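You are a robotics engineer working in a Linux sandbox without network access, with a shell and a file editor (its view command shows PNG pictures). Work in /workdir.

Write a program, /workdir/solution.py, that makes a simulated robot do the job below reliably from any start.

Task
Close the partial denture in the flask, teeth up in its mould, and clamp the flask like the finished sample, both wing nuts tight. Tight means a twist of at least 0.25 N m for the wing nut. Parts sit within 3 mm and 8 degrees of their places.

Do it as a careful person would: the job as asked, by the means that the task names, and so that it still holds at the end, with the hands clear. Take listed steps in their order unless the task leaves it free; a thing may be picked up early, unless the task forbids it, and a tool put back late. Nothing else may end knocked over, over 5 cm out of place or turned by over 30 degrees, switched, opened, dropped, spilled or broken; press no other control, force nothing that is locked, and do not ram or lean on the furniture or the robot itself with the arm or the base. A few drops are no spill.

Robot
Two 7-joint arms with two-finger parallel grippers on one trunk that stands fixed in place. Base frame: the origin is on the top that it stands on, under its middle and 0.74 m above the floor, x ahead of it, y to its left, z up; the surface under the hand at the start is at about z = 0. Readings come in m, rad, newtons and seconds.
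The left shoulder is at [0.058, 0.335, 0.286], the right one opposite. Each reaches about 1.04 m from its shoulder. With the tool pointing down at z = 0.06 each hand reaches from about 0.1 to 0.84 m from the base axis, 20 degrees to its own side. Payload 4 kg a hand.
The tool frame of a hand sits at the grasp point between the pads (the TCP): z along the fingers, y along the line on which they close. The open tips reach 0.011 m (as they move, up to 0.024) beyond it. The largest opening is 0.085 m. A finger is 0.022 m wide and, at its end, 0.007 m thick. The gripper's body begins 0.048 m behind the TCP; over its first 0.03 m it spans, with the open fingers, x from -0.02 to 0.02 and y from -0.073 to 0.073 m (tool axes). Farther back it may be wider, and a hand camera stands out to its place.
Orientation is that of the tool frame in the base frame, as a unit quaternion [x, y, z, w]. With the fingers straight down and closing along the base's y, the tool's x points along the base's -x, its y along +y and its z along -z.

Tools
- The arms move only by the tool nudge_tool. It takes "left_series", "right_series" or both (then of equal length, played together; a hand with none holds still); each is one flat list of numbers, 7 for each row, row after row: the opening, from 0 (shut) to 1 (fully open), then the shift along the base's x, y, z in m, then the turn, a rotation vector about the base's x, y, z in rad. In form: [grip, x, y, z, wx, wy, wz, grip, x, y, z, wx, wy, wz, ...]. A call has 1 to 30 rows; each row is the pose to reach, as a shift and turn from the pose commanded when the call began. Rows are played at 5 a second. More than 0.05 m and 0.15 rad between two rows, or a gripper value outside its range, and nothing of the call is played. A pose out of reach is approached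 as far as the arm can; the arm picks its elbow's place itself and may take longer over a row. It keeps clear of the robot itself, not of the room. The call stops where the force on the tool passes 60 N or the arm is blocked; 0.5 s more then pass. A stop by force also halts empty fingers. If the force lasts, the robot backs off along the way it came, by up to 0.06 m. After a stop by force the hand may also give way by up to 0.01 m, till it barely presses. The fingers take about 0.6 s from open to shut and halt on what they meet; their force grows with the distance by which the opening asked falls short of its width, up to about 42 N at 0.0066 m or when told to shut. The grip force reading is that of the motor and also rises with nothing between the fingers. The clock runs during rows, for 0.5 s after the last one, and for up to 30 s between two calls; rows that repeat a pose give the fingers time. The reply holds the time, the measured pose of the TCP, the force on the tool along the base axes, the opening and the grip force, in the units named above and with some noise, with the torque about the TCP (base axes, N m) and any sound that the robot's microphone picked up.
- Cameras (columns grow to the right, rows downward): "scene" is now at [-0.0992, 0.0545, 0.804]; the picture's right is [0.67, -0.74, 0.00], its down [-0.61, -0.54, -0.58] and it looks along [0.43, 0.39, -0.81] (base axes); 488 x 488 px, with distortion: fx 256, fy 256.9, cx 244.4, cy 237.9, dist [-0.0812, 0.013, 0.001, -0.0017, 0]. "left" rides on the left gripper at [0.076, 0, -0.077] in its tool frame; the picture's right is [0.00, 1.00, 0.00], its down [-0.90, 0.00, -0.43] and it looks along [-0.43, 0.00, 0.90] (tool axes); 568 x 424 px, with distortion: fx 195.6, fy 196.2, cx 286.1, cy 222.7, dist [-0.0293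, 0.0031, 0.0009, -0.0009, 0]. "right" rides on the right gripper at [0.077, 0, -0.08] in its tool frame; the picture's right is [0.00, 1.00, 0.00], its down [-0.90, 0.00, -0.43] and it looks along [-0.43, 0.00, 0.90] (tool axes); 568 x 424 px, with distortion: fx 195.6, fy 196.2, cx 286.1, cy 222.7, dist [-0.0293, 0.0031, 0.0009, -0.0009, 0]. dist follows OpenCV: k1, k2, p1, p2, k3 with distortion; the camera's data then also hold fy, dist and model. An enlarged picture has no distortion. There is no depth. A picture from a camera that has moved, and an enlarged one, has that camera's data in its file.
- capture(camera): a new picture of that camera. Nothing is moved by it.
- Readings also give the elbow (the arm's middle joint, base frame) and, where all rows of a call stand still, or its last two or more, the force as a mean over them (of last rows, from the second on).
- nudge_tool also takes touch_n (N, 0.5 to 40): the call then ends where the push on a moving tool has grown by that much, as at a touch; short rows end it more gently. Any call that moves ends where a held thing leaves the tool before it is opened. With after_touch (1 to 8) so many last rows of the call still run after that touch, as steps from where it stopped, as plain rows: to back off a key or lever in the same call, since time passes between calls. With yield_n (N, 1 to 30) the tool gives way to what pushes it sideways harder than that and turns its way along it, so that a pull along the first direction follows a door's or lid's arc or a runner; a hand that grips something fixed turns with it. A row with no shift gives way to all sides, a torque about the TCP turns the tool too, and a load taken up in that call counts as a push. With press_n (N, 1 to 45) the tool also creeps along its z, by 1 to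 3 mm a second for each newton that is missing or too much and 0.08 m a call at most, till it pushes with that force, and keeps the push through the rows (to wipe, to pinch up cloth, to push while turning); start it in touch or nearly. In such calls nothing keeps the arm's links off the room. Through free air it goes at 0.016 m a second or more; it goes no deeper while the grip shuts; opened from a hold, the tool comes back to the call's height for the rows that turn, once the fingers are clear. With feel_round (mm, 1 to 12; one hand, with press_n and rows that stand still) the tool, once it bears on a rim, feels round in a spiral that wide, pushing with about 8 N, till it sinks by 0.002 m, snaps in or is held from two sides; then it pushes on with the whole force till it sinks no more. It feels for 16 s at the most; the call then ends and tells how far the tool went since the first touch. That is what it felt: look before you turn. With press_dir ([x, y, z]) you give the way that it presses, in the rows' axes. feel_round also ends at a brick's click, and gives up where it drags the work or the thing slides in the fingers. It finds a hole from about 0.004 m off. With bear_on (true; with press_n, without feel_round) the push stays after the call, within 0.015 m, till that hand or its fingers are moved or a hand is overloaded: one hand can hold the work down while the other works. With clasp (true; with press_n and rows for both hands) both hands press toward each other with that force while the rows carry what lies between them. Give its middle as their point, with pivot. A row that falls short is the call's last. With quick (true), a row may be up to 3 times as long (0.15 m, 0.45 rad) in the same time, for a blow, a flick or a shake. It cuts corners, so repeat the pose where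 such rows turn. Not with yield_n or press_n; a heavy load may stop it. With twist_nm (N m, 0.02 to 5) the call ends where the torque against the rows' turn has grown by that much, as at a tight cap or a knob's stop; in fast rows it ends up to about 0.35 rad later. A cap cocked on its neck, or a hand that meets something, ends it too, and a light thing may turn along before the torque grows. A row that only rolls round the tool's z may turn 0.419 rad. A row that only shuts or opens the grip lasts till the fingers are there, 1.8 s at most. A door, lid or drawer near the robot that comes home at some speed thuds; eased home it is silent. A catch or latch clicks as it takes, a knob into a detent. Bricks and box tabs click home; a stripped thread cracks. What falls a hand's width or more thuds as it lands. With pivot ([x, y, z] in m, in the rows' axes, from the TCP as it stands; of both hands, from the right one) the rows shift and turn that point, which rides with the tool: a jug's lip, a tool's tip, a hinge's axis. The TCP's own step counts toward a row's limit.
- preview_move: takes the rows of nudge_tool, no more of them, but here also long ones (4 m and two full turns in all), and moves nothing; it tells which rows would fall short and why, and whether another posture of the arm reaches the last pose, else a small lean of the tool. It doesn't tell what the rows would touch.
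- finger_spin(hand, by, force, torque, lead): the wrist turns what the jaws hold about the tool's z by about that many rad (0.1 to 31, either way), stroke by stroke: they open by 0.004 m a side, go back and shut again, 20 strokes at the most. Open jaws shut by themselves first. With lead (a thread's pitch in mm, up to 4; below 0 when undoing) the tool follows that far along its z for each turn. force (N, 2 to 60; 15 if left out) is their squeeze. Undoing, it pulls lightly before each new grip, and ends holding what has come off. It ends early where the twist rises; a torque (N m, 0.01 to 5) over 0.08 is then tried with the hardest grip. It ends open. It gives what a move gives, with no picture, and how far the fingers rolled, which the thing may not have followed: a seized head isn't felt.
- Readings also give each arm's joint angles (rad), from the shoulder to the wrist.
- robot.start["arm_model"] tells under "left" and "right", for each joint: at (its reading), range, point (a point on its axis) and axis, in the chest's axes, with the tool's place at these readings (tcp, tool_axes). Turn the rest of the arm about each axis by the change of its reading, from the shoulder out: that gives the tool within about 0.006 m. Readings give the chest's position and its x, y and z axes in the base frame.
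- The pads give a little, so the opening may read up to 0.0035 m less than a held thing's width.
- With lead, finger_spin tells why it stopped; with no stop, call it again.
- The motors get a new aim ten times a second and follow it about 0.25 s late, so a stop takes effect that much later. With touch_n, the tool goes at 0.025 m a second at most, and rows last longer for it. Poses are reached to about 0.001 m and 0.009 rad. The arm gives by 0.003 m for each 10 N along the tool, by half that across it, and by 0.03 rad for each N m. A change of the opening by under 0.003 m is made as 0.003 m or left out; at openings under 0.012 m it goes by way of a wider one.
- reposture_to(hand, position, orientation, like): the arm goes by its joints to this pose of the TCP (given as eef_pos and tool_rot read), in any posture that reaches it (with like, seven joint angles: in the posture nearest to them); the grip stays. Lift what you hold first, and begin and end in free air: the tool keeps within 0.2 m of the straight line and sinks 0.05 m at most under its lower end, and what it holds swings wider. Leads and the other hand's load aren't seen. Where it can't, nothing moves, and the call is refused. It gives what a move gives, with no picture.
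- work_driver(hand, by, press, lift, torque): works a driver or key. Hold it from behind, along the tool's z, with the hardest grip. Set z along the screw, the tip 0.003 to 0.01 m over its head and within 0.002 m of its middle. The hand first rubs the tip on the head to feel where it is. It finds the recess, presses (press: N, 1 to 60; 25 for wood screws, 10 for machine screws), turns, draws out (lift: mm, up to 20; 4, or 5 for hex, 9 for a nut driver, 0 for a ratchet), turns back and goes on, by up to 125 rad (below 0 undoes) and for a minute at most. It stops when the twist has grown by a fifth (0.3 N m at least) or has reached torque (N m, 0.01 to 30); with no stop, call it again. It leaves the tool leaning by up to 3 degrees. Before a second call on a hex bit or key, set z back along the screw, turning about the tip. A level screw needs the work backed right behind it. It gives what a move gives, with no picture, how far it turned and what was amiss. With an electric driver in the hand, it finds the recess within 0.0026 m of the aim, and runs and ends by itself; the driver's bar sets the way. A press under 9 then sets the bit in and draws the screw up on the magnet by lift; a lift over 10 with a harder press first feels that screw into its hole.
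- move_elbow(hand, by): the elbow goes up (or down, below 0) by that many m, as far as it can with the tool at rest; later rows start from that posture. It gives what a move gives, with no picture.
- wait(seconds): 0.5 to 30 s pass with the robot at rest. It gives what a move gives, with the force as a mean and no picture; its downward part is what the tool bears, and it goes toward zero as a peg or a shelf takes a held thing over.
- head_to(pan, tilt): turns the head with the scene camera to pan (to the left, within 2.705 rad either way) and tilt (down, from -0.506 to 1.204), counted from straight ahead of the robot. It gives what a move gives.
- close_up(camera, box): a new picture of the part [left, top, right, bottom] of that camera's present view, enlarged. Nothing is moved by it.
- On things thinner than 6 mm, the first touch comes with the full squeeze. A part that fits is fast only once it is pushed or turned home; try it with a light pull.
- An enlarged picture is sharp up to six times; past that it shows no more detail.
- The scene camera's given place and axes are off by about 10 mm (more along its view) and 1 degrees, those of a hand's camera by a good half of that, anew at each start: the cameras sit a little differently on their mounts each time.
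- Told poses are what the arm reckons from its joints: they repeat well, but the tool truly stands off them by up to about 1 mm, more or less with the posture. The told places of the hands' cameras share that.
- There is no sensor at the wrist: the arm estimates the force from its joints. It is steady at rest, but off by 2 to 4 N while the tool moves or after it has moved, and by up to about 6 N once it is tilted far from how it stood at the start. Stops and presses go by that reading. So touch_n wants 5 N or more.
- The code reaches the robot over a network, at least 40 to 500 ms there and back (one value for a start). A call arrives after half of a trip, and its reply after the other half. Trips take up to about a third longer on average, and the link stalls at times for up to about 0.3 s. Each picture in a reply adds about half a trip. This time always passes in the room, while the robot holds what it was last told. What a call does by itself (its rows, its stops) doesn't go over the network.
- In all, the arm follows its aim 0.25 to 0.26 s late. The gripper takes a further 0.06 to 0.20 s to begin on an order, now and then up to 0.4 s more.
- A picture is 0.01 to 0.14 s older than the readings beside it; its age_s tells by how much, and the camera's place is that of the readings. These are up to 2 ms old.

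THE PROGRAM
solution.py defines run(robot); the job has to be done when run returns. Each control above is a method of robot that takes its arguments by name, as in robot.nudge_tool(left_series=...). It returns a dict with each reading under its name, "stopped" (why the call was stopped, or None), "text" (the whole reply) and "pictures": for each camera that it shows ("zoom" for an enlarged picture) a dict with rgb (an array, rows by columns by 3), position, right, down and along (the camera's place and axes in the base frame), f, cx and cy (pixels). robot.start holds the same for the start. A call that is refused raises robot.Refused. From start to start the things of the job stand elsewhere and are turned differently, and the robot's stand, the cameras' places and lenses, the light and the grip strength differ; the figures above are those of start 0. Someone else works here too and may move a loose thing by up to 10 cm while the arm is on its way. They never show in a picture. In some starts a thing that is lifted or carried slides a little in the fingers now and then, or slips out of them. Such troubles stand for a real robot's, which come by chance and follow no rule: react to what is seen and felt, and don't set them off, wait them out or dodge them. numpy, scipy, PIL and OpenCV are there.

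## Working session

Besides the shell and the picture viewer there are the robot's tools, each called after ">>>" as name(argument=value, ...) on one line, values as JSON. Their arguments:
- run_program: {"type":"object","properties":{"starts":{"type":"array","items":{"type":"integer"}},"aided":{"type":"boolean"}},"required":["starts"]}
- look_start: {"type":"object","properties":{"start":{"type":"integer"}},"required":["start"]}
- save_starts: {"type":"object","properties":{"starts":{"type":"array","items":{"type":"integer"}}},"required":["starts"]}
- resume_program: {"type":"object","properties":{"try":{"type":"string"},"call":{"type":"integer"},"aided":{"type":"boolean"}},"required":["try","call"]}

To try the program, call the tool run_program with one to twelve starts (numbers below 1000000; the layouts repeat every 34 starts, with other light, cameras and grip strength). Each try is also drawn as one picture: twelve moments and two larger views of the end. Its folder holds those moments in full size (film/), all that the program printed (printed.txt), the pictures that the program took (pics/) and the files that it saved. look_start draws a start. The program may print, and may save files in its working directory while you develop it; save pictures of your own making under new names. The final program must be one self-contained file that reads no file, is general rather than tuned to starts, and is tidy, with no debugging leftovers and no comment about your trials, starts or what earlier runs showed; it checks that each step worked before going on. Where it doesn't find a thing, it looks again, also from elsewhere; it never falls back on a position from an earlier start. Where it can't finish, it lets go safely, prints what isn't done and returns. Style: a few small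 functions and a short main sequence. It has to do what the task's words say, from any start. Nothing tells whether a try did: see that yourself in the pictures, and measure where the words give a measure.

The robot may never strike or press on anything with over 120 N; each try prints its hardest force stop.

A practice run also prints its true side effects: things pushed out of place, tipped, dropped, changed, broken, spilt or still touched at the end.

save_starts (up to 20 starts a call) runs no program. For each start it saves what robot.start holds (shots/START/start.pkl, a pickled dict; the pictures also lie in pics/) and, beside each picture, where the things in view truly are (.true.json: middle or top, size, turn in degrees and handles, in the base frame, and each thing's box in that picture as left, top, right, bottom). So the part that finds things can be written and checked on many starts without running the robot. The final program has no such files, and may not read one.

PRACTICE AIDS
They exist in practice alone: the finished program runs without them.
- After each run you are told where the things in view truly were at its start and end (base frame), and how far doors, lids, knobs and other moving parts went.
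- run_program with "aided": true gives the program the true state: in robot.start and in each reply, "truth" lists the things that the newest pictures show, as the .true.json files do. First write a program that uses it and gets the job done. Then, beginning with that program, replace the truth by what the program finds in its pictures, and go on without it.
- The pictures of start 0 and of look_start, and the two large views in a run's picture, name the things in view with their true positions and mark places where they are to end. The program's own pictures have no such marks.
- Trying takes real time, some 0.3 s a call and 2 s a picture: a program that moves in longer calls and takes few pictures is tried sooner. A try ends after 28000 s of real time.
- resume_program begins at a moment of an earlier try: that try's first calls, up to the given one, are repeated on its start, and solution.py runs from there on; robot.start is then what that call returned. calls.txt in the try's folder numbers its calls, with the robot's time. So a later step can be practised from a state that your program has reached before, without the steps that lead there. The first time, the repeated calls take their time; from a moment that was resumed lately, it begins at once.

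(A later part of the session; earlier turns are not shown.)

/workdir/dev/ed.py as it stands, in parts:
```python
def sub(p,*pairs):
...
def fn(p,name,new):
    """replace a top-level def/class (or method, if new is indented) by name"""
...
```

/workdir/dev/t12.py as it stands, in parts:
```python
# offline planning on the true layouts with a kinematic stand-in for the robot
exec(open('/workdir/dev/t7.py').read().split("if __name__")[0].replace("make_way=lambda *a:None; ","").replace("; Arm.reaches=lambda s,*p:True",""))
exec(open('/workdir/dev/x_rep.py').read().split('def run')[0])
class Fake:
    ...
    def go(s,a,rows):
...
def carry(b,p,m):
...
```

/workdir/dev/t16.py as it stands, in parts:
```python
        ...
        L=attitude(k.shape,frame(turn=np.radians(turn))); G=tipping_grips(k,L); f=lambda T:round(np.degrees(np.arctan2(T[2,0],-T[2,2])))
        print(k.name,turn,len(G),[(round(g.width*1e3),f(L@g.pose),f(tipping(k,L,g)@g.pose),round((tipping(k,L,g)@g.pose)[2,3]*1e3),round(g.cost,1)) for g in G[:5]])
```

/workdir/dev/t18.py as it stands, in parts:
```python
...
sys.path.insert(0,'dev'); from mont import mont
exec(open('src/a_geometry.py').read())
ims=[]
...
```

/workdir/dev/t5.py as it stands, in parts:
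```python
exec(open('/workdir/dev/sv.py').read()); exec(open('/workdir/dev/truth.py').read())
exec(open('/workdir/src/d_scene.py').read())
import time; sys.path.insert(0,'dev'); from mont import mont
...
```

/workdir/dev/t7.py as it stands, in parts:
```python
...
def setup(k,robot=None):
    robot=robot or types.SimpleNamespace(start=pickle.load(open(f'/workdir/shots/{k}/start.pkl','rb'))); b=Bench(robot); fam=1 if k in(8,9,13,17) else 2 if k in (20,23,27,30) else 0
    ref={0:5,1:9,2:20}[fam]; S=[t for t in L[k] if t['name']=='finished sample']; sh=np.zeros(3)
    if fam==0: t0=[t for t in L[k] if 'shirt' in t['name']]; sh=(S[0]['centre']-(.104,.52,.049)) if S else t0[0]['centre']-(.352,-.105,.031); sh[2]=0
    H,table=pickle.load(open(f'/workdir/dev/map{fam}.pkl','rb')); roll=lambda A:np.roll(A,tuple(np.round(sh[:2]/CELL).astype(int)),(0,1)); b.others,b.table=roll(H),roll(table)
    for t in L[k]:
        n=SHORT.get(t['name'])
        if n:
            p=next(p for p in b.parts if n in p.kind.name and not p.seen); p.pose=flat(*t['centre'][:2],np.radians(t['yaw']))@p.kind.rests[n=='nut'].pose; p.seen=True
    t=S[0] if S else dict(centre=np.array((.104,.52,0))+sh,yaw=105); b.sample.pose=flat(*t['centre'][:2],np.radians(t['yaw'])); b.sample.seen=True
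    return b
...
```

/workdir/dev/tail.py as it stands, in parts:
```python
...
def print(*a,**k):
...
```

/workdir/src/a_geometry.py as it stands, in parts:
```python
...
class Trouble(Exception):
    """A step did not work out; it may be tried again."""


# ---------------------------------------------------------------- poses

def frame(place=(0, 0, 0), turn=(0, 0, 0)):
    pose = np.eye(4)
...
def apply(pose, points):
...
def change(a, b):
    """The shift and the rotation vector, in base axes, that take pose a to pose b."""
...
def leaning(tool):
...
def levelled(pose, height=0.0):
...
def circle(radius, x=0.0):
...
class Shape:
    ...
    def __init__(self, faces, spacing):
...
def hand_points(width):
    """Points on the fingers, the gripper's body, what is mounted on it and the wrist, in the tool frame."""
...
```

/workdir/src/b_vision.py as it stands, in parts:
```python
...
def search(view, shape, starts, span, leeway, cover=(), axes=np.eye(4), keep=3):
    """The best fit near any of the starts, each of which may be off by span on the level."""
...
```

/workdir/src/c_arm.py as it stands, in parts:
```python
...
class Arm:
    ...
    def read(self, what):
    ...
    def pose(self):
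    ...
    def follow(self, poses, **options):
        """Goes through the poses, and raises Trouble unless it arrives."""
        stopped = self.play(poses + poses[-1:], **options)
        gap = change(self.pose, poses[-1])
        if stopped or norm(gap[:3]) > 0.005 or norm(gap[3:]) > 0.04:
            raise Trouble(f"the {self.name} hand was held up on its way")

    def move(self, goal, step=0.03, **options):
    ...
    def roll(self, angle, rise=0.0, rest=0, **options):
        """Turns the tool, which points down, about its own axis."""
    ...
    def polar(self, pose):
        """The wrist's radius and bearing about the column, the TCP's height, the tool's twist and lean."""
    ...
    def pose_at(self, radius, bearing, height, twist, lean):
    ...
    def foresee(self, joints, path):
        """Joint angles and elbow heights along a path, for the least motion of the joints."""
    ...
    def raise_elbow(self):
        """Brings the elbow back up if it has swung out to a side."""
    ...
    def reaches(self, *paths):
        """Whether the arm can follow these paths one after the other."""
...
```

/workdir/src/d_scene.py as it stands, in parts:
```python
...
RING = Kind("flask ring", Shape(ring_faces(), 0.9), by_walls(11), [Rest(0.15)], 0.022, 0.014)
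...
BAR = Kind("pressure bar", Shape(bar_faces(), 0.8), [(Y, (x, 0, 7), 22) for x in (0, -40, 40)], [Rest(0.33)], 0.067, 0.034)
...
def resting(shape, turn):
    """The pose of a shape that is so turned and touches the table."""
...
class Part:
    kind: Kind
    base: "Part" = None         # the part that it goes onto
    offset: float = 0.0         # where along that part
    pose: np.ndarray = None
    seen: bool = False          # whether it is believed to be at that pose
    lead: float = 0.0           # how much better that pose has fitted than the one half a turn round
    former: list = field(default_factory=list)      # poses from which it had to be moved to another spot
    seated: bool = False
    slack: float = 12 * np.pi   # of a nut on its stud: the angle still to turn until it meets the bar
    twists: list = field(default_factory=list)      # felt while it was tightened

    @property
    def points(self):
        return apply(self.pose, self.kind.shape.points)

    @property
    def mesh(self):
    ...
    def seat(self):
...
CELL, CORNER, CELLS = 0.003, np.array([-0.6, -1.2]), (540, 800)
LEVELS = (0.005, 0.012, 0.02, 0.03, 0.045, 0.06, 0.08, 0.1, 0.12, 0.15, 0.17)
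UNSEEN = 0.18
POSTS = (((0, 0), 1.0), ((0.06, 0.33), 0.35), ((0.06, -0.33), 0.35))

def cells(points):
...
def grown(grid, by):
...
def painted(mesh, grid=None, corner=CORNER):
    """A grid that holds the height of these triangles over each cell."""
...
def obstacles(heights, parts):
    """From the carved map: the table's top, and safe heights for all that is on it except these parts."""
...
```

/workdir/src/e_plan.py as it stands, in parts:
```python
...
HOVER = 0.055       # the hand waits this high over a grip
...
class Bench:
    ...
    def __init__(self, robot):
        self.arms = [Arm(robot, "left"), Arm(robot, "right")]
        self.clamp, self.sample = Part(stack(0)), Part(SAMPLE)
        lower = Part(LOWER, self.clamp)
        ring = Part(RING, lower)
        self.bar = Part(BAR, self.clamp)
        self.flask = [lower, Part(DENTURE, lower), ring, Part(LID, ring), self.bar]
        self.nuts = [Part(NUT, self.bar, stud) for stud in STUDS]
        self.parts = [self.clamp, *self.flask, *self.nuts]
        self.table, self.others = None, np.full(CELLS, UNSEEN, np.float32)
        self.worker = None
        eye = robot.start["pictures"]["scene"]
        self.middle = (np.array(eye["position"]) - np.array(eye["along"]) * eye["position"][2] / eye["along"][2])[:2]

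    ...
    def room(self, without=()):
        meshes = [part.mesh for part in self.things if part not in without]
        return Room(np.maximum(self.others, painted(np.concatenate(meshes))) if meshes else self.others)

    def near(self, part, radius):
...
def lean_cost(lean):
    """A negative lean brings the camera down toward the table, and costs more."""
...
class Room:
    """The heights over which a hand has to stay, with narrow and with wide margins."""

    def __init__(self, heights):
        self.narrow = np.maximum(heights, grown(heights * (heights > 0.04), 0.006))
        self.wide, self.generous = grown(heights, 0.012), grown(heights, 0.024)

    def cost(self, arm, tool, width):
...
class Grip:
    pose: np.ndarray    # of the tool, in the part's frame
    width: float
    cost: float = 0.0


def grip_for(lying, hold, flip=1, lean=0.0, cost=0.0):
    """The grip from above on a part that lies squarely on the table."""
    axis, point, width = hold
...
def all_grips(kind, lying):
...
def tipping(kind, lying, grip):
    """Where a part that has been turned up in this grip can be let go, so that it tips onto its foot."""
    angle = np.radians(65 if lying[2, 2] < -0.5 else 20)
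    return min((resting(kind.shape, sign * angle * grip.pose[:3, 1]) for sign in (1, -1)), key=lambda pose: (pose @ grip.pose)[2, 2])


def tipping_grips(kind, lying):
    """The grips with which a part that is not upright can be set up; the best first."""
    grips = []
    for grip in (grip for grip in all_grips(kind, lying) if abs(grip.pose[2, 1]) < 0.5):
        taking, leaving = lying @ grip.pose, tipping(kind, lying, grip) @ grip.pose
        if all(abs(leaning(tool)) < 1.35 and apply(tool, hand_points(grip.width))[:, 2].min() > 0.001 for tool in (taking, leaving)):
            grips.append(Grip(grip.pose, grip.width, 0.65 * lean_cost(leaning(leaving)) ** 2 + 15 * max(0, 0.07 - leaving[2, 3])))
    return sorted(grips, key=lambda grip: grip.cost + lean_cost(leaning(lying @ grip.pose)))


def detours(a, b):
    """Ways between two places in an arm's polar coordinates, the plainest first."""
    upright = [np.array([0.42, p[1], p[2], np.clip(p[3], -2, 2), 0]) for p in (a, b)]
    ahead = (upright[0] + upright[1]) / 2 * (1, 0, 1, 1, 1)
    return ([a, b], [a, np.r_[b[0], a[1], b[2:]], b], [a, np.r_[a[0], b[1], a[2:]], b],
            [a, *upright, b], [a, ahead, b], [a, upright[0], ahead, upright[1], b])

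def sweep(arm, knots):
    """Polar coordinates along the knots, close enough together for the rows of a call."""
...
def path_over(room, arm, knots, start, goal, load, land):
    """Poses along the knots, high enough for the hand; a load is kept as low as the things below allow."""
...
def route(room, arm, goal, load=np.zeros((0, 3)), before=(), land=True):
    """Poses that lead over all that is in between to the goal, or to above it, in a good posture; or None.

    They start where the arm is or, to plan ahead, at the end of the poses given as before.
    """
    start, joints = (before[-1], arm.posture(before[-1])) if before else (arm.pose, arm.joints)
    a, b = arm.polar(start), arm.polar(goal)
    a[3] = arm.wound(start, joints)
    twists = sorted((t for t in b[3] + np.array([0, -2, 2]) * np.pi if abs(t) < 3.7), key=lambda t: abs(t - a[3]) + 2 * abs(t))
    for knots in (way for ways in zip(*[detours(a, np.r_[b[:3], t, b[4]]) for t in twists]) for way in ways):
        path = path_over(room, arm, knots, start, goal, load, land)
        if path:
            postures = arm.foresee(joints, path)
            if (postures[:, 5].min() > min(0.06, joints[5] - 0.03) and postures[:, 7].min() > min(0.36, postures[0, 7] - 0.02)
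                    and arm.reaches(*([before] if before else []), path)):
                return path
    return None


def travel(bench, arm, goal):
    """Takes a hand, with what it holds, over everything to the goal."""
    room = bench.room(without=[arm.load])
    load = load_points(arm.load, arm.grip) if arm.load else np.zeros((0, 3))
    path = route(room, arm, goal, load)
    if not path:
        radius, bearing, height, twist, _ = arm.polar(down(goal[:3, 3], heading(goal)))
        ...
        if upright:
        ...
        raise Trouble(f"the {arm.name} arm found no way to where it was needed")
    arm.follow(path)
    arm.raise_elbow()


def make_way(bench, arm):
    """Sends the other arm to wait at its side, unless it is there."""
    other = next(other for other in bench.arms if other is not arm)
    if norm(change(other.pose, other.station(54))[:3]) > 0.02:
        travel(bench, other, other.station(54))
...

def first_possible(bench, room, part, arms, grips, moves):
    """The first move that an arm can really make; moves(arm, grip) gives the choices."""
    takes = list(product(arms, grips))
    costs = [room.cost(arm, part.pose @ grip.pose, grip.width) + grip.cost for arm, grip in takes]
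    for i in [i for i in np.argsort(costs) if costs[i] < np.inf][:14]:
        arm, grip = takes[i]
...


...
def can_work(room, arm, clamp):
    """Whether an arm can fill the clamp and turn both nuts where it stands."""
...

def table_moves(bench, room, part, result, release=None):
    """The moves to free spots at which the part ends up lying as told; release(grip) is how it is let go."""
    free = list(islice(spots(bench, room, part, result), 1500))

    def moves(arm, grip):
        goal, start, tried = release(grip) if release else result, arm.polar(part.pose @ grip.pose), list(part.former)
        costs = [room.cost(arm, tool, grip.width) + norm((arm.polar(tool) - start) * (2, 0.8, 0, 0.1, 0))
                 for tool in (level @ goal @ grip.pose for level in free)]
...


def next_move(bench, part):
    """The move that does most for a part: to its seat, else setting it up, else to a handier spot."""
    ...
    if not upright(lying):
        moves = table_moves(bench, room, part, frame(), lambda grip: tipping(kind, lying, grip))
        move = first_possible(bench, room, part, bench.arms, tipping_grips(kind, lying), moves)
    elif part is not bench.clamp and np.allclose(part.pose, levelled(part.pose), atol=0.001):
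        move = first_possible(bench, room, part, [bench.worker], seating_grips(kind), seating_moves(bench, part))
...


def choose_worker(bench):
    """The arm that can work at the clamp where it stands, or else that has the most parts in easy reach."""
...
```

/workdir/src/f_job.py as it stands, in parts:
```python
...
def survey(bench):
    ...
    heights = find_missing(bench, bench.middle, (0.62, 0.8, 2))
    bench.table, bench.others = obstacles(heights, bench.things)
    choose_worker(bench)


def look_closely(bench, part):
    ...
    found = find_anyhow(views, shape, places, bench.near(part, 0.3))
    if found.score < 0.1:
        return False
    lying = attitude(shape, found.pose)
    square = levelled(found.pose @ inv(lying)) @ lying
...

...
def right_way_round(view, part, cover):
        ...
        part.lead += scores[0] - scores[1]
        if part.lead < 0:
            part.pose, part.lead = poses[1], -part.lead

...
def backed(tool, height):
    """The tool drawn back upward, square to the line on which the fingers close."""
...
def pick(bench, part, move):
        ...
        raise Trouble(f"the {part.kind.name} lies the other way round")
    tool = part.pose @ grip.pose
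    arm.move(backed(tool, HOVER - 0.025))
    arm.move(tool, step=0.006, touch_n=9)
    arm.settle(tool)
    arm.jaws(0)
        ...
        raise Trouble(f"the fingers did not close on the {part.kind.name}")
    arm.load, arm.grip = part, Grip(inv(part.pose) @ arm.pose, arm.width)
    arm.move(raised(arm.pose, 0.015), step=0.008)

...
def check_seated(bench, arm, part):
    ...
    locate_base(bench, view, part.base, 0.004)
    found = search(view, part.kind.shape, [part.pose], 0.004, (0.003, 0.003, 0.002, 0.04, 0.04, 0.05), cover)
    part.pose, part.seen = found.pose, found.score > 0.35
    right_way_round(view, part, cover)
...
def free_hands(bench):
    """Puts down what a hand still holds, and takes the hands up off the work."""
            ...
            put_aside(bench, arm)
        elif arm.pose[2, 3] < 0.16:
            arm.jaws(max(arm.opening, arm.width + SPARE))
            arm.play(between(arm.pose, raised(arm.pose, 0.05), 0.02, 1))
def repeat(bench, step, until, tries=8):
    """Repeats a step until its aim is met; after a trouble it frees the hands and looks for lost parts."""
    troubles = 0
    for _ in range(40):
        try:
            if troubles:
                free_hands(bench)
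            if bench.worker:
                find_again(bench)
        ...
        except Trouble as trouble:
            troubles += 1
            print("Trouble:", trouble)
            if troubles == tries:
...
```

View /tmp/m.png

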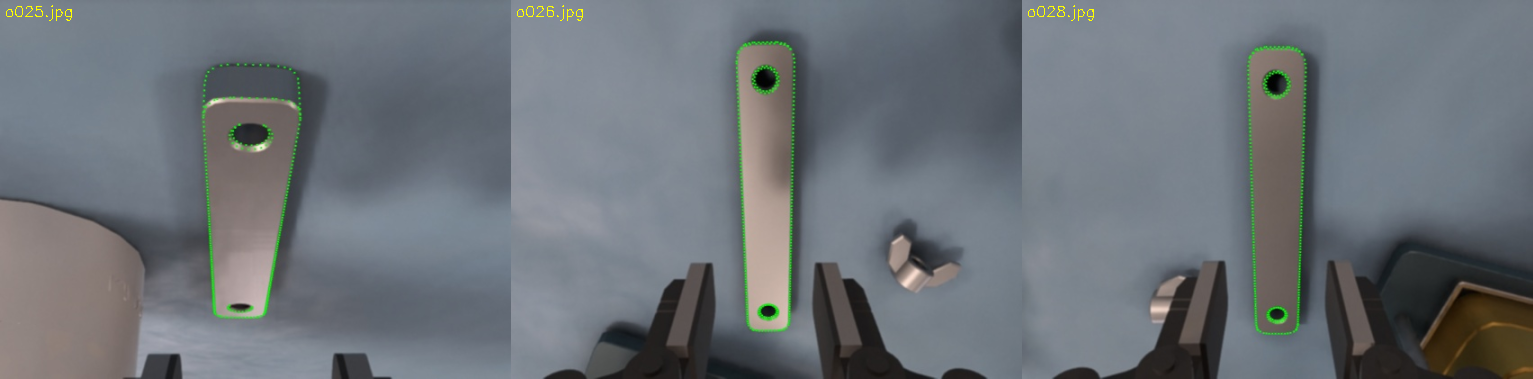

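```bash
cd /workdir && python - <<'E'
exec(open('dev/ed.py').read())
sub('d_scene.py',
'''    seated: bool = False
''','''    failed: list = field(default_factory=list)      # poses of the tool at which it could not be taken
    seated: bool = False
''',
'''UNSEEN = 0.18
''','''UNSEEN = 0.18       # the height taken for what no view looks past
TALL = 0.3          # and for whatever may stand beyond the table
''')
sub('e_plan.py',
'''        self.table, self.others = None, np.full(CELLS, UNSEEN, np.float32)
''','''        self.table, self.others = np.zeros(CELLS, bool), np.full(CELLS, UNSEEN, np.float32)
        self.hazards = np.ones(CELLS, np.uint8)
''',
'''        meshes = [part.mesh for part in self.things if part not in without]
        return Room(np.maximum(self.others, painted(np.concatenate(meshes))) if meshes else self.others)
''','''        meshes = [part.mesh for part in self.things if part not in without]
        return Room(np.maximum(self.others, painted(np.concatenate(meshes)) if meshes else 0), self.hazards, self.table)
''',
'''    def __init__(self, heights):
        self.narrow = np.maximum(heights, grown(heights * (heights > 0.04), 0.006))
        self.wide, self.generous = grown(heights, 0.012), grown(heights, 0.024)
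''','''    def __init__(self, heights, hazards, table):
        self.narrow = np.maximum(heights, grown(heights * (heights > 0.04), 0.006))
        self.wide, self.generous = (np.maximum(grown(heights, margin), TALL * hazards) for margin in (0.012, 0.024))
        self.table = table
''',
'''    cost: float = 0.0


def grip_for''','''    cost: float = 0.0
    release: np.ndarray = None      # how the part is to be let go, if not as it lay


def grip_for''',
'''    for knots in (way for ways in zip(*[detours(a, np.r_[b[:3], t, b[4]]) for t in twists]) for way in ways):
''','''    ways = [way for ways in zip(*[detours(a, np.r_[b[:3], t, b[4]]) for t in twists]) for way in ways]
    if len(load):
        ways.sort(key=lambda way: not all(room.table[cells(arm.pose_at(*p)[:3, 3])] for p in sweep(arm, way)))
    for knots in ways:
''',
'''    arm.follow(path)
    arm.raise_elbow()
''','''    try:
        arm.follow(path)
    except Blocked:
        if norm(arm.pose[:2, 3] - goal[:2, 3]) > 0.03:
            cv2.circle(bench.hazards, [int(i) for i in cells(arm.pose[:3, 3])[::-1]], round(0.06 / CELL), 1, -1)
        raise
    arm.raise_elbow()
''',
'''    costs = [room.cost(arm, part.pose @ grip.pose, grip.width) + grip.cost for arm, grip in takes]
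''','''    costs = [room.cost(arm, tool, grip.width) + grip.cost + (0, 0.7, np.inf)[min(2, failures(part, tool))]
             for arm, grip in takes for tool in [part.pose @ grip.pose]]
''',
'''def first_possible(''','''def failures(part, tool):
    return sum(norm(change(tool, other) * np.repeat((35, 7), 3)) < 1 for other in part.failed)


def first_possible(''',
'''def table_moves(bench, room, part, result, release=None):
    """The moves to free spots at which the part ends up lying as told; release(grip) is how it is let go."""
''','''def table_moves(bench, room, part, result):
    """The moves to free spots at which the part ends up lying as told."""
''',
'''        goal, start, tried = release(grip) if release else result, arm.polar(part.pose @ grip.pose), list(part.former)
''','''        goal = result if grip.release is None else grip.release
        start, tried = arm.polar(part.pose @ grip.pose), list(part.former)
''',
'''        moves = table_moves(bench, room, part, frame(), lambda grip: tipping(kind, lying, grip))
        move = first_possible(bench, room, part, bench.arms, tipping_grips(kind, lying), moves)
''','''        move = first_possible(bench, room, part, bench.arms, tipping_grips(kind, lying), table_moves(bench, room, part, frame()))
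''')
fn('e_plan.py','tipping','')
fn('e_plan.py','tipping_grips','''
def tipping_grips(kind, lying):
    """The grips with which a part that is not upright can be turned until it tips onto its foot; the best first.

    A part that lies on its head may have to be tipped onto its side first.
    """
    grips, tilts = [], np.radians((65, 110) if lying[2, 2] < -0.5 else (20,))
    for grip, tilt in product((grip for grip in all_grips(kind, lying) if abs(grip.pose[2, 1]) < 0.5), tilts):
        release = min((resting(kind.shape, sign * tilt * grip.pose[:3, 1]) for sign in (1, -1)),
                      key=lambda pose: norm(change(lying @ grip.pose, pose @ grip.pose)[3:5]) if tilt > 1.6 else (pose @ grip.pose)[2, 2])
        taking, leaving = lying @ grip.pose, release @ grip.pose
        if all(abs(leaning(tool)) < 1.35 and apply(tool, hand_points(grip.width))[:, 2].min() > 0.001 for tool in (taking, leaving)):
            cost = 0.65 * lean_cost(leaning(leaving)) ** 2 + 15 * max(0, 0.07 - leaving[2, 3]) + 3 * (tilt > 1.6)
            grips.append(Grip(grip.pose, grip.width, cost, release))
    return sorted(grips, key=lambda grip: grip.cost + lean_cost(leaning(lying @ grip.pose)))
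''')
sub('e_plan.py',"key=lambda pose: norm(change(lying @ grip.pose, pose @ grip.pose)[3:5]) if tilt > 1.6 else (pose @ grip.pose)[2, 2])","key=lambda pose: (pose @ grip.pose)[2, 2])")
sub('a_geometry.py','''    """A step did not work out; it may be tried again."""
''','''    """A step did not work out; it may be tried again."""


class Blocked(Trouble):
    """A hand has met something."""
''')
sub('c_arm.py','''        if stopped or norm(gap[:3]) > 0.005 or norm(gap[3:]) > 0.04:
            raise Trouble(f"the {self.name} hand was held up on its way")
''','''        if stopped or norm(gap[:3]) > 0.005 or norm(gap[3:]) > 0.04:
            raise (Blocked if stopped else Trouble)(f"the {self.name} hand was held up on its way")
''')
sub('f_job.py',
'''    bench.table, bench.others = obstacles(heights, bench.things)
''','''    bench.table, bench.others = obstacles(heights, bench.things)
    bench.hazards = 1 - grown(bench.table.astype(np.uint8), 0.09)
''',
'''    if found.score < 0.1:
        return False
''','''    if found.score < 0.56:
        return False
    if part.kind in (RING, BAR) and found.pose[2, 2] < 0:       # both their faces are alike
        found.pose = found.pose @ frame((0, 0, np.ptp(shape.points[:, 2])), (np.pi, 0, 0))
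''',
'''        if part.lead < 0:
''','''        if part.lead < -0.03:
''',
'''    tool = part.pose @ grip.pose
    arm.move(backed(tool, HOVER - 0.025))
''','''    tool = part.pose @ grip.pose
    part.failed.append(tool)
    arm.move(backed(tool, HOVER - 0.025))
''',
'''    arm.load, arm.grip = part, Grip(inv(part.pose) @ arm.pose, arm.width)
''','''    part.failed.clear()
    arm.load, arm.grip = part, Grip(inv(part.pose) @ arm.pose, arm.width)
''',
'''    found = search(view, part.kind.shape, [part.pose], 0.004, (0.003, 0.003, 0.002, 0.04, 0.04, 0.05), cover)
''','''    starts = [part.pose, levelled(part.pose, part.seat[2, 3])]
    found = search(view, part.kind.shape, starts, 0.004, (0.003, 0.003, 0.002, 0.04, 0.04, 0.05), cover)
''',
'''        elif arm.pose[2, 3] < 0.16:
''','''        elif arm.pose[2, 3] < TALL:
''',
'''    troubles = 0
    for _ in range(40):
        try:
            if troubles:
                free_hands(bench)
''','''    troubles, upset = 0, False
    for _ in range(40):
        try:
            if upset:
                free_hands(bench)
            upset = False
''',
'''            troubles += 1
''','''            troubles, upset = troubles + 1, True
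''')
s=open('dev/t16.py').read().replace('tipping(k,L,g)','g.release').replace('round(g.cost,1)','float(round(g.cost,1))'); open('dev/t16.py','w').write(s)
s=open('dev/t7.py').read().replace("b.others,b.table=roll(H),roll(table)","b.others,b.table=roll(H),roll(table); b.hazards=1-grown(b.table.astype(np.uint8),.09)"); open('dev/t7.py','w').write(s)
E
python dev/t16.py | grep 180; export OMP_NUM_THREADS=1 OPENBLAS_NUM_THREADS=1; (timeout 560 python dev/t12.py $(seq 0 16) > /tmp/p1.txt 2>&1 & timeout 560 python dev/t12.py $(seq 17 33) > /tmp/p2.txt 2>&1; wait); cat /tmp/p1.txt /tmp/p2.txt | cut -c1-330
```

```text
wing nut (180, 0, 0) 14 [(17, -20, 50, 33, 4.0), (17, -20, 50, 33, 4.0), (17, 45, -25, 38, 3.7), (17, 45, -25, 38, 3.7), (17, 60, -10, 40, 3.5)]
denture (180, 0, 0) 13 [(10, -20, 50, 37, 4.0), (10, 45, -25, 42, 3.6), (10, 60, -10, 44, 3.4), (10, -20, 50, 25, 4.2), (10, 0, 70, 30, 4.6)]
flask lid (180, 0, 0) 78 [(56, -40, 75, 58, 1.3), (56, -40, 75, 58, 1.3), (56, -40, 75, 38, 1.6), (56, -40, 75, 38, 1.6), (78, -40, 75, 37, 1.6)]
flask ring (180, 0, 0) 80 [(56, -40, 75, 64, 1.2), (56, -40, 75, 64, 1.2), (56, -40, 75, 43, 1.5), (56, -40, 75, 43, 1.5), (78, -40, 75, 43, 1.5)]
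lower flask half (180, 0, 0) 80 [(56, -40, 75, 65, 1.2), (56, -40, 75, 65, 1.2), (78, -40, 75, 44, 1.5), (78, -40, 75, 44, 1.5), (56, -40, 75, 44, 1.5)]
0 l 8 48 0.44 ture:l w10 l-20 t-8>31 d7;  bar:r w22 l15 t16>-5 d16; UP:l w40 l30 t129>39 d27; UP:l w40 l-20 t-4>130 d24
1 l 7 48 0.41  lid:r w56 l15 t31>-4 d17;  bar:l w22 l-20 t-47>-3 d11; UP:l w40 l30 t158>15 d12; UP:l w40 l-20 t-95>-120 d13
2 l 10 53 0.42  bar:r w22 l15 t2>-5 d12;  nut:l w40 l-0 t43>-70 d7; UP:l w40 l-20 t92>131 d33;  nut:l w40 l-0 t-63>-59 d10; UP:l w40 l-20 t108>-112 d28
3 l 9 52 0.36 lamp:l w8 l-20 t35>10 d6;  bar:r w22 l15 t12>-22 d27;  nut:l w40 l-0 t-15>-57 d7; UP:l w40 l-20 t110>121 d24; UP:l w40 l-20 t-33>-118 d27
4 l 8 53 0.35  bar:r w22 l15 t15>-3 d13; UP:r w40 l-40 t173>-13 d29;  nut:l w40 l-20 t-48>-77 d8; UP:l w40 l-20 t69>113 d33
5 l 6 44 0.36  bar:r w22 l15 t-5>-27 d9; UP:l w40 l-20 t69>118 d38; UP:l w40 l-20 t-88>-112 d19
6 l 8 50 0.38  lid:r w56 l15 t39>-2 d19;  bar:r w22 l15 t23>-4 d9; UP:l w40 l-20 t-2>121 d22; UP:l w40 l-20 t-94>-119 d28
7 l 6 44 0.47  bar:l w22 l-20 t55>31 d10; UP:l w40 l-20 t100>121 d24; UP:l w40 l-20 t-109>-124 d24
   limit! [  57.   43.   -0.  103.    0.   34. -207.]
   limit! [  57.   39.   -0.  102.    0.   39. -207.]
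8 r 11 161 0.5 lamp:r w8 l-20 t-62>-35 d13; half:l w78 l-0 t87>-153 d31; half FAIL the left arm found no way to where it was needed; ture FAIL the left arm found no way to where it was needed; ring FAIL the left arm found no way to where it was needed;  lid FAIL the left arm found no way to where it was needed;  bar FAIL the lef
9 r 6 48 0.36 ring:r w78 l-20 t-17>31 d13;  bar:l w22 l-0 t15>8 d11; UP:r w40 l-20 t-111>-122 d12; UP:r w40 l-40 t4>-109 d38
10 l 7 43 0.44 lamp:l w8 l-0 t83>28 d4; UP:l w40 l-20 t15>118 d28; UP:l w40 l-20 t-144>-129 d28
11 l 5 38 0.41 UP:l w40 l30 t85>21 d34; UP:l w40 l-20 t-13>-129 d4
12 l 9 48 0.36  bar:r w22 l15 t-14>-5 d11;  nut:l w40 l-0 t83>10 d2; UP:l w40 l-20 t8>-129 d20; UP:l w40 l-20 t62>-120 d21
13 r 9 60 0.37 lamp:r w8 l-20 t-23>-83 d30;  lid:l w56 l-0 t39>6 d18;  bar:l w22 l-0 t35>6 d10; UP:l w40 l45 t42>-2 d39;  nut:r w40 l-0 t38>80 d7; UP:r w40 l-20 t-81>-119 d14
14 l 10 56 0.44  lid:r w56 l-20 t-98>-4 d22;  bar:r w22 l15 t37>-5 d8; UP:l w40 l-20 t-2>131 d11;  nut:l w40 l-0 t-0>56 d5; UP:l w40 l-20 t-111>-122 d24
15 l 7 46 0.36  lid:l w56 l-20 t6>31 d12;  bar:l w22 l-20 t18>-28 d18; UP:l w40 l-20 t49>120 d26; UP:l w40 l-20 t-26>-121 d24
16 l 8 46 0.39  bar:l w22 l-20 t55>36 d11;  nut:l w40 l-0 t-9>53 d1; UP:l w40 l-20 t-116>-129 d21; UP:l w40 l-20 t2>-127 d21
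17 r 13 71 0.39 half:l w56 l-0 t-27>8 d25; ture:l w10 l-0 t-86>-17 d6;  lid:l w78 l-20 t-68>-21 d7;  bar:l w22 l-0 t18>3 d15;  nut:r w40 l-20 t23>65 d5; UP:r w40 l-20 t-74>107 d33;  nut:l w18 l30 t-1>101 d29; UP:r w40 l-20 t54>-117 d38
18 l 8 47 0.45 lamp:l w8 l-20 t31>51 d10;  nut:l w18 l-0 t-45>14 d10; UP:l w40 l-20 t87>130 d16; UP:l w40 l-20 t-81>-129 d34
19 l 6 44 0.36  bar:r w22 l30 t23>-1 d16; UP:l w40 l-20 t-54>-129 d29; UP:l w40 l-20 t87>130 d19
20 l 16 93 0.38 lamp:l w8 l-20 t103>-93 d26; half:r w78 l-0 t66>7 d29; UP:r w40 l-40 t-24>8 d67;  nut:r w18 l-40 t21>-58 d54; UP:l w40 l-20 t-44>114 d52
21 l 6 46 0.44  bar:r w22 l15 t-2>-5 d15; UP:l w40 l-20 t92>121 d34; UP:l w40 l-20 t-40>-109 d32
22 l 8 48 0.42  bar:r w22 l15 t-16>-5 d13; UP:l w40 l-20 t-14>122 d27;  nut:l w40 l-0 t-41>-56 d10; UP:l w40 l-20 t112>130 d16
23 l 17 62 0.37 lamp:l w8 l-0 t62>-36 d14; ture:l w10 l-40 t-121>-72 d50; ring:r w56 l-20 t2>-61 d39;  lid:r w78 l-20 t-85>28 d29;  nut:l w40 l-0 t-36>-63 d19; UP:r w40 l-20 t-5>128 d19;  nut FAIL the left arm found no way to where it was needed
24 l 8 46 0.41  bar:l w22 l-20 t33>26 d11; UP:l w40 l-20 t-5>128 d19;  nut:l w40 l-0 t1>67 d4; UP:l w40 l-20 t-97>-107 d30
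25 l 9 54 0.35 half:l w56 l-20 t-0>-43 d15;  lid:l w56 l-20 t-13>16 d11;  bar:l w22 l-40 t16>-36 d28; UP:l w40 l-20 t-11>115 d26;  nut:l w18 l-20 t15>-4 d11; UP:l w40 l-20 t-75>-125 d29
26 l 8 46 0.36  lid:l w56 l-40 t4>41 d20;  nut:l w18 l-0 t-17>40 d1; UP:l w40 l-20 t-40>-129 d20; UP:l w40 l-20 t11>130 d19
27 l 12 55 0.35 lamp:r w8 l-0 t-66>6 d7; half:r w56 l-0 t-43>-3 d30; ture:l w10 l-20 t7>-33 d25; UP:r w40 l-20 t-50>112 d35; UP:r w40 l-20 t-22>111 d48
28 l 6 42 0.41  bar:l w22 l-20 t-28>21 d12; UP:l w40 l-20 t-24>104 d16; UP:l w40 l-20 t-49>-120 d24
29 l 6 45 0.45  bar:r w22 l15 t26>-4 d9; UP:l w40 l-20 t-93>-121 d18; UP:l w40 l-20 t26>125 d31
30 l 11 56 0.45 lamp:l w8 l-0 t-11>-6 d45; half:r w56 l-0 t49>-8 d18; UP:r w40 l-20 t-61>128 d27;  nut:r w40 l-40 t-3>-1 d25; UP:l w40 l-20 t-49>138 d20
31 l 9 54 0.41 lamp:l w8 l-20 t-17>-61 d24;  bar:l w22 l-40 t17>49 d19;  nut:l w40 l-0 t-56>-57 d10; UP:l w40 l-20 t111>124 d39;  nut:l w40 l-0 t-66>-57 d10; UP:l w40 l-20 t111>124 d39
32 l 7 50 0.4  lid:r w78 l-0 t29>2 d26;  bar:r w22 l15 t15>18 d16; UP:l w40 l-20 t57>136 d18; UP:l w40 l30 t-160>-46 d29
33 l 8 46 0.39  bar:l w22 l-20 t-55>-54 d11; UP:l w40 l-20 t37>-129 d12;  nut:l w40 l-0 t-46>-60 d11; UP:l w40 l-20 t106>130 d13
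```

```bash
cd /workdir && cat > dev/t20.py <<'E'
exec(open('/workdir/dev/t12.py').read().split("if __name__=='__main__':\n  for k")[0])
np.set_printoptions(precision=2,suppress=True,linewidth=200)
_route=route; _po=path_over
def route(room,arm,goal,load=np.zeros((0,3)),before=(),land=True):
    r=_route(room,arm,goal,load,before,land)
    if not r and not before:
        print('  no route',arm.name,'from',arm.polar(arm.pose),np.degrees(arm.joints).round(),'to',arm.polar(goal),len(load))
        a,b=arm.polar(arm.pose),arm.polar(goal); a[3]=arm.twist
        for t in b[3]+np.array([0,-2,2])*np.pi:
          if abs(t)<3.7:
            for kn in detours(a,np.r_[b[:3],t,b[4]]):
                p=path_over(room,arm,kn,arm.pose,goal,load,land)
                if not p: print('     post'); continue
                F=arm.foresee(arm.joints,p); print('    ',round(t,2),'bend',F[:,5].min().round(2),'elbow',F[:,7].min().round(2),'top',max(q[2,3] for q in p).round(2),arm.reaches(p),np.degrees(F[:,:7].min(0)).round(),np.degrees(F[:,:7].max(0)).round())
    return r
for k in map(int,sys.argv[1:]):
    R=Fake(k); b=setup(k,R); choose_worker(b); print(np.degrees(b.arms[0].model['range']).round().T)
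    for a in b.arms: make_way(b,a)
    try:
      for p in b.parts:
        for i in range(5):
            if p.seated or (p is b.clamp and can_work(b.room([p]),b.worker,p.pose)): break
            m=next_move(b,p); print(p.kind.name,m.arm.name,m.arm.polar(p.pose@m.grip.pose),m.arm.polar(m.goal@m.grip.pose)); carry(b,p,m)
            if m.result is None: p.pose=m.goal; p.seated=True
            else: p.pose=m.result
    except Trouble as e: print(e)
E
python dev/t20.py 8 23 2>&1 | cut -c1-220
```

```text
[[-175. -126. -175.    2. -175. -117. -175.]
 [ 175.  126.  175.  145.  175.  117.  175.]]
clamp right [ 0.27 -0.78  0.08 -1.09 -0.35] [ 0.42 -0.61  0.08 -0.61 -0.35]
lower flask half left [ 0.52 -1.62  0.02  1.51 -0.  ] [ 0.46 -1.    0.02 -2.67 -0.  ]
   limit! [  57.   43.   -0.  103.    0.   34. -207.]
   limit! [  57.   39.   -0.  102.    0.   39. -207.]
  no route left from [ 0.46 -1.    0.06 -2.67 -0.  ] [  57.   39.   -0.  102.    0.   39. -207.] to [ 0.35  0.94  0.33  1.57 -0.  ] 0
     1.57 bend 0.8 elbow 0.63 top 0.33 False [ -26.    6.   -0.   77.   -4.   46. -207.] [ 57.  34.  32. 100.   0.  82. -86.]
     1.57 bend 0.8 elbow 0.63 top 0.33 False [ -22.    6.  -18.   77.   -4.   46. -207.] [ 57.  34.  37. 100.   3.  82. -85.]
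     1.57 bend 0.8 elbow 0.63 top 0.33 False [ -34.    6.   -0.   77.  -16.   46. -207.] [ 57.  34.  42. 100.   0.  84. -87.]
     1.57 bend 0.8 elbow 0.63 top 0.33 False [ -34.    6.  -17.   77.   -7.   46. -207.] [ 57.  34.  27. 100.   5.  82. -82.]
     1.57 bend 0.8 elbow 0.63 top 0.33 False [ -29.    6.   -0.   77.   -3.   46. -207.] [ 57.  34.  28. 100.   0.  82. -86.]
     1.57 bend 0.8 elbow 0.63 top 0.33 False [ -34.    6.  -17.   77.   -7.   46. -207.] [ 57.  34.  27. 100.   5.  82. -82.]
  no route left from [ 0.46 -1.    0.06 -2.67 -0.  ] [  57.   39.   -0.  102.    0.   39. -207.] to [ 0.35  0.94  0.33  1.57 -0.  ] 0
     1.57 bend 0.8 elbow 0.63 top 0.33 False [ -26.    6.   -0.   77.   -4.   46. -207.] [ 57.  34.  32. 100.   0.  82. -86.]
     1.57 bend 0.8 elbow 0.63 top 0.33 False [ -22.    6.  -18.   77.   -4.   46. -207.] [ 57.  34.  37. 100.   3.  82. -85.]
     1.57 bend 0.8 elbow 0.63 top 0.33 False [ -34.    6.   -0.   77.  -16.   46. -207.] [ 57.  34.  42. 100.   0.  84. -87.]
     1.57 bend 0.8 elbow 0.63 top 0.33 False [ -34.    6.  -17.   77.   -7.   46. -207.] [ 57.  34.  27. 100.   5.  82. -82.]
     1.57 bend 0.8 elbow 0.63 top 0.33 False [ -29.    6.   -0.   77.   -3.   46. -207.] [ 57.  34.  28. 100.   0.  82. -86.]
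     1.57 bend 0.8 elbow 0.63 top 0.33 False [ -34.    6.  -17.   77.   -7.   46. -207.] [ 57.  34.  27. 100.   5.  82. -82.]
  no route left from [ 0.46 -1.    0.06 -2.67 -0.  ] [  57.   39.   -0.  102.    0.   39. -207.] to [ 0.35  0.94  0.33  1.57 -0.  ] 0
     1.57 bend 0.8 elbow 0.63 top 0.33 False [ -26.    6.   -0.   77.   -4.   46. -207.] [ 57.  34.  32. 100.   0.  82. -86.]
     1.57 bend 0.8 elbow 0.63 top 0.33 False [ -22.    6.  -18.   77.   -4.   46. -207.] [ 57.  34.  37. 100.   3.  82. -85.]
     1.57 bend 0.8 elbow 0.63 top 0.33 False [ -34.    6.   -0.   77.  -16.   46. -207.] [ 57.  34.  42. 100.   0.  84. -87.]
     1.57 bend 0.8 elbow 0.63 top 0.33 False [ -34.    6.  -17.   77.   -7.   46. -207.] [ 57.  34.  27. 100.   5.  82. -82.]
     1.57 bend 0.8 elbow 0.63 top 0.33 False [ -29.    6.   -0.   77.   -3.   46. -207.] [ 57.  34.  28. 100.   0.  82. -86.]
     1.57 bend 0.8 elbow 0.63 top 0.33 False [ -34.    6.  -17.   77.   -7.   46. -207.] [ 57.  34.  27. 100.   5.  82. -82.]
the left arm found no way to where it was needed
[[-175. -126. -175.    2. -175. -117. -175.]
 [ 175.  126.  175.  145.  175.  117.  175.]]
clamp left [ 0.54 -1.5   0.08  1.08 -0.  ] [ 0.51 -1.29  0.08 -0.63 -0.  ]
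lower flask half left [ 0.26 -1.34  0.03  1.46 -0.  ] [ 0.54 -1.2   0.04  0.85 -0.  ]
  no route left from [ 0.54 -1.2   0.08  0.85 -0.  ] [ 69.  45.   1.  83.  -1.  52. -48.] to [ 0.53 -1.81  0.03 -2.27 -0.35] 0
     post
     post
     post
     post
     post
     post
  no route right from [ 0.35 -0.94  0.33 -1.57 -0.  ] [-20.   6.  39.  97.  -4.  78. -85.] to [ 0.29  2.26  0.03 -0.06 -0.7 ] 0
     post
     post
     post
     post
     post
     post
denture left [ 0.47 -1.98  0.03 -2.11 -0.7 ] [ 0.46 -1.18  0.03 -1.26 -0.7 ]
denture left [ 0.44 -0.71  0.03  1.41 -0.  ] [ 0.54 -1.21  0.06 -2.28 -0.  ]
flask ring right [ 0.26 -0.08  0.03  0.03 -0.35] [ 0.49  0.71  0.03 -1.06 -0.35]
flask ring left [ 0.4  -0.85  0.03  0.51 -0.  ] [ 0.54 -1.2   0.06  0.85 -0.  ]
flask lid right [ 0.53  1.33  0.02 -1.49 -0.35] [ 0.59  1.08  0.02  0.49 -0.35]
flask lid left [ 0.37 -0.73  0.03  0.73 -0.  ] [ 0.54 -1.2   0.08  0.85 -0.  ]
pressure bar left [ 0.36 -1.08  0.03 -0.89 -0.  ] [ 0.54 -1.2   0.09  0.85 -0.  ]
wing nut left [ 0.61 -1.28  0.03 -0.64 -0.  ] [ 0.43 -1.17  0.03 -1.1  -0.  ]
wing nut right [ 0.42  0.96  0.03 -0.09 -0.35] [0.59 0.73 0.03 2.24 0.87]
wing nut left [ 0.3  -0.85  0.03 -0.9  -0.  ] [ 0.51 -1.29  0.11 -0.63 -0.  ]
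  no route left from [ 0.35  0.94  0.33  1.57 -0.  ] [-15.   6.  44.  97.  -4.  78. -84.] to [ 0.55 -1.67  0.03 -0.6  -0.  ] 0
     post
     post
     post
     post
     post
     post
wing nut left [ 0.48 -1.57  0.03 -0.7   0.26] [ 0.39 -1.19  0.03  1.37  0.26]
  no route left from [ 0.35  0.94  0.33  1.57 -0.  ] [-15.   6.  44.  97.  -4.  78. -84.] to [ 0.48 -1.57  0.08 -0.7   0.26] 0
     post
     post
     post
     post
     post
     post
  no route left from [ 0.35  0.94  0.33  1.57 -0.  ] [-15.   6.  44.  97.  -4.  78. -84.] to [ 0.54 -1.67  0.08 -0.6  -0.  ] 0
     post
     post
     post
     post
     post
     post
  no route left from [0.35 0.94 0.33 1.57 0.  ] [-54.   6.   0.  96.  -0.  78. -90.] to [ 0.48 -1.57  0.08 -0.7   0.26] 0
     post
     post
     post
     post
     post
     post
the left arm found no way to where it was needed
```

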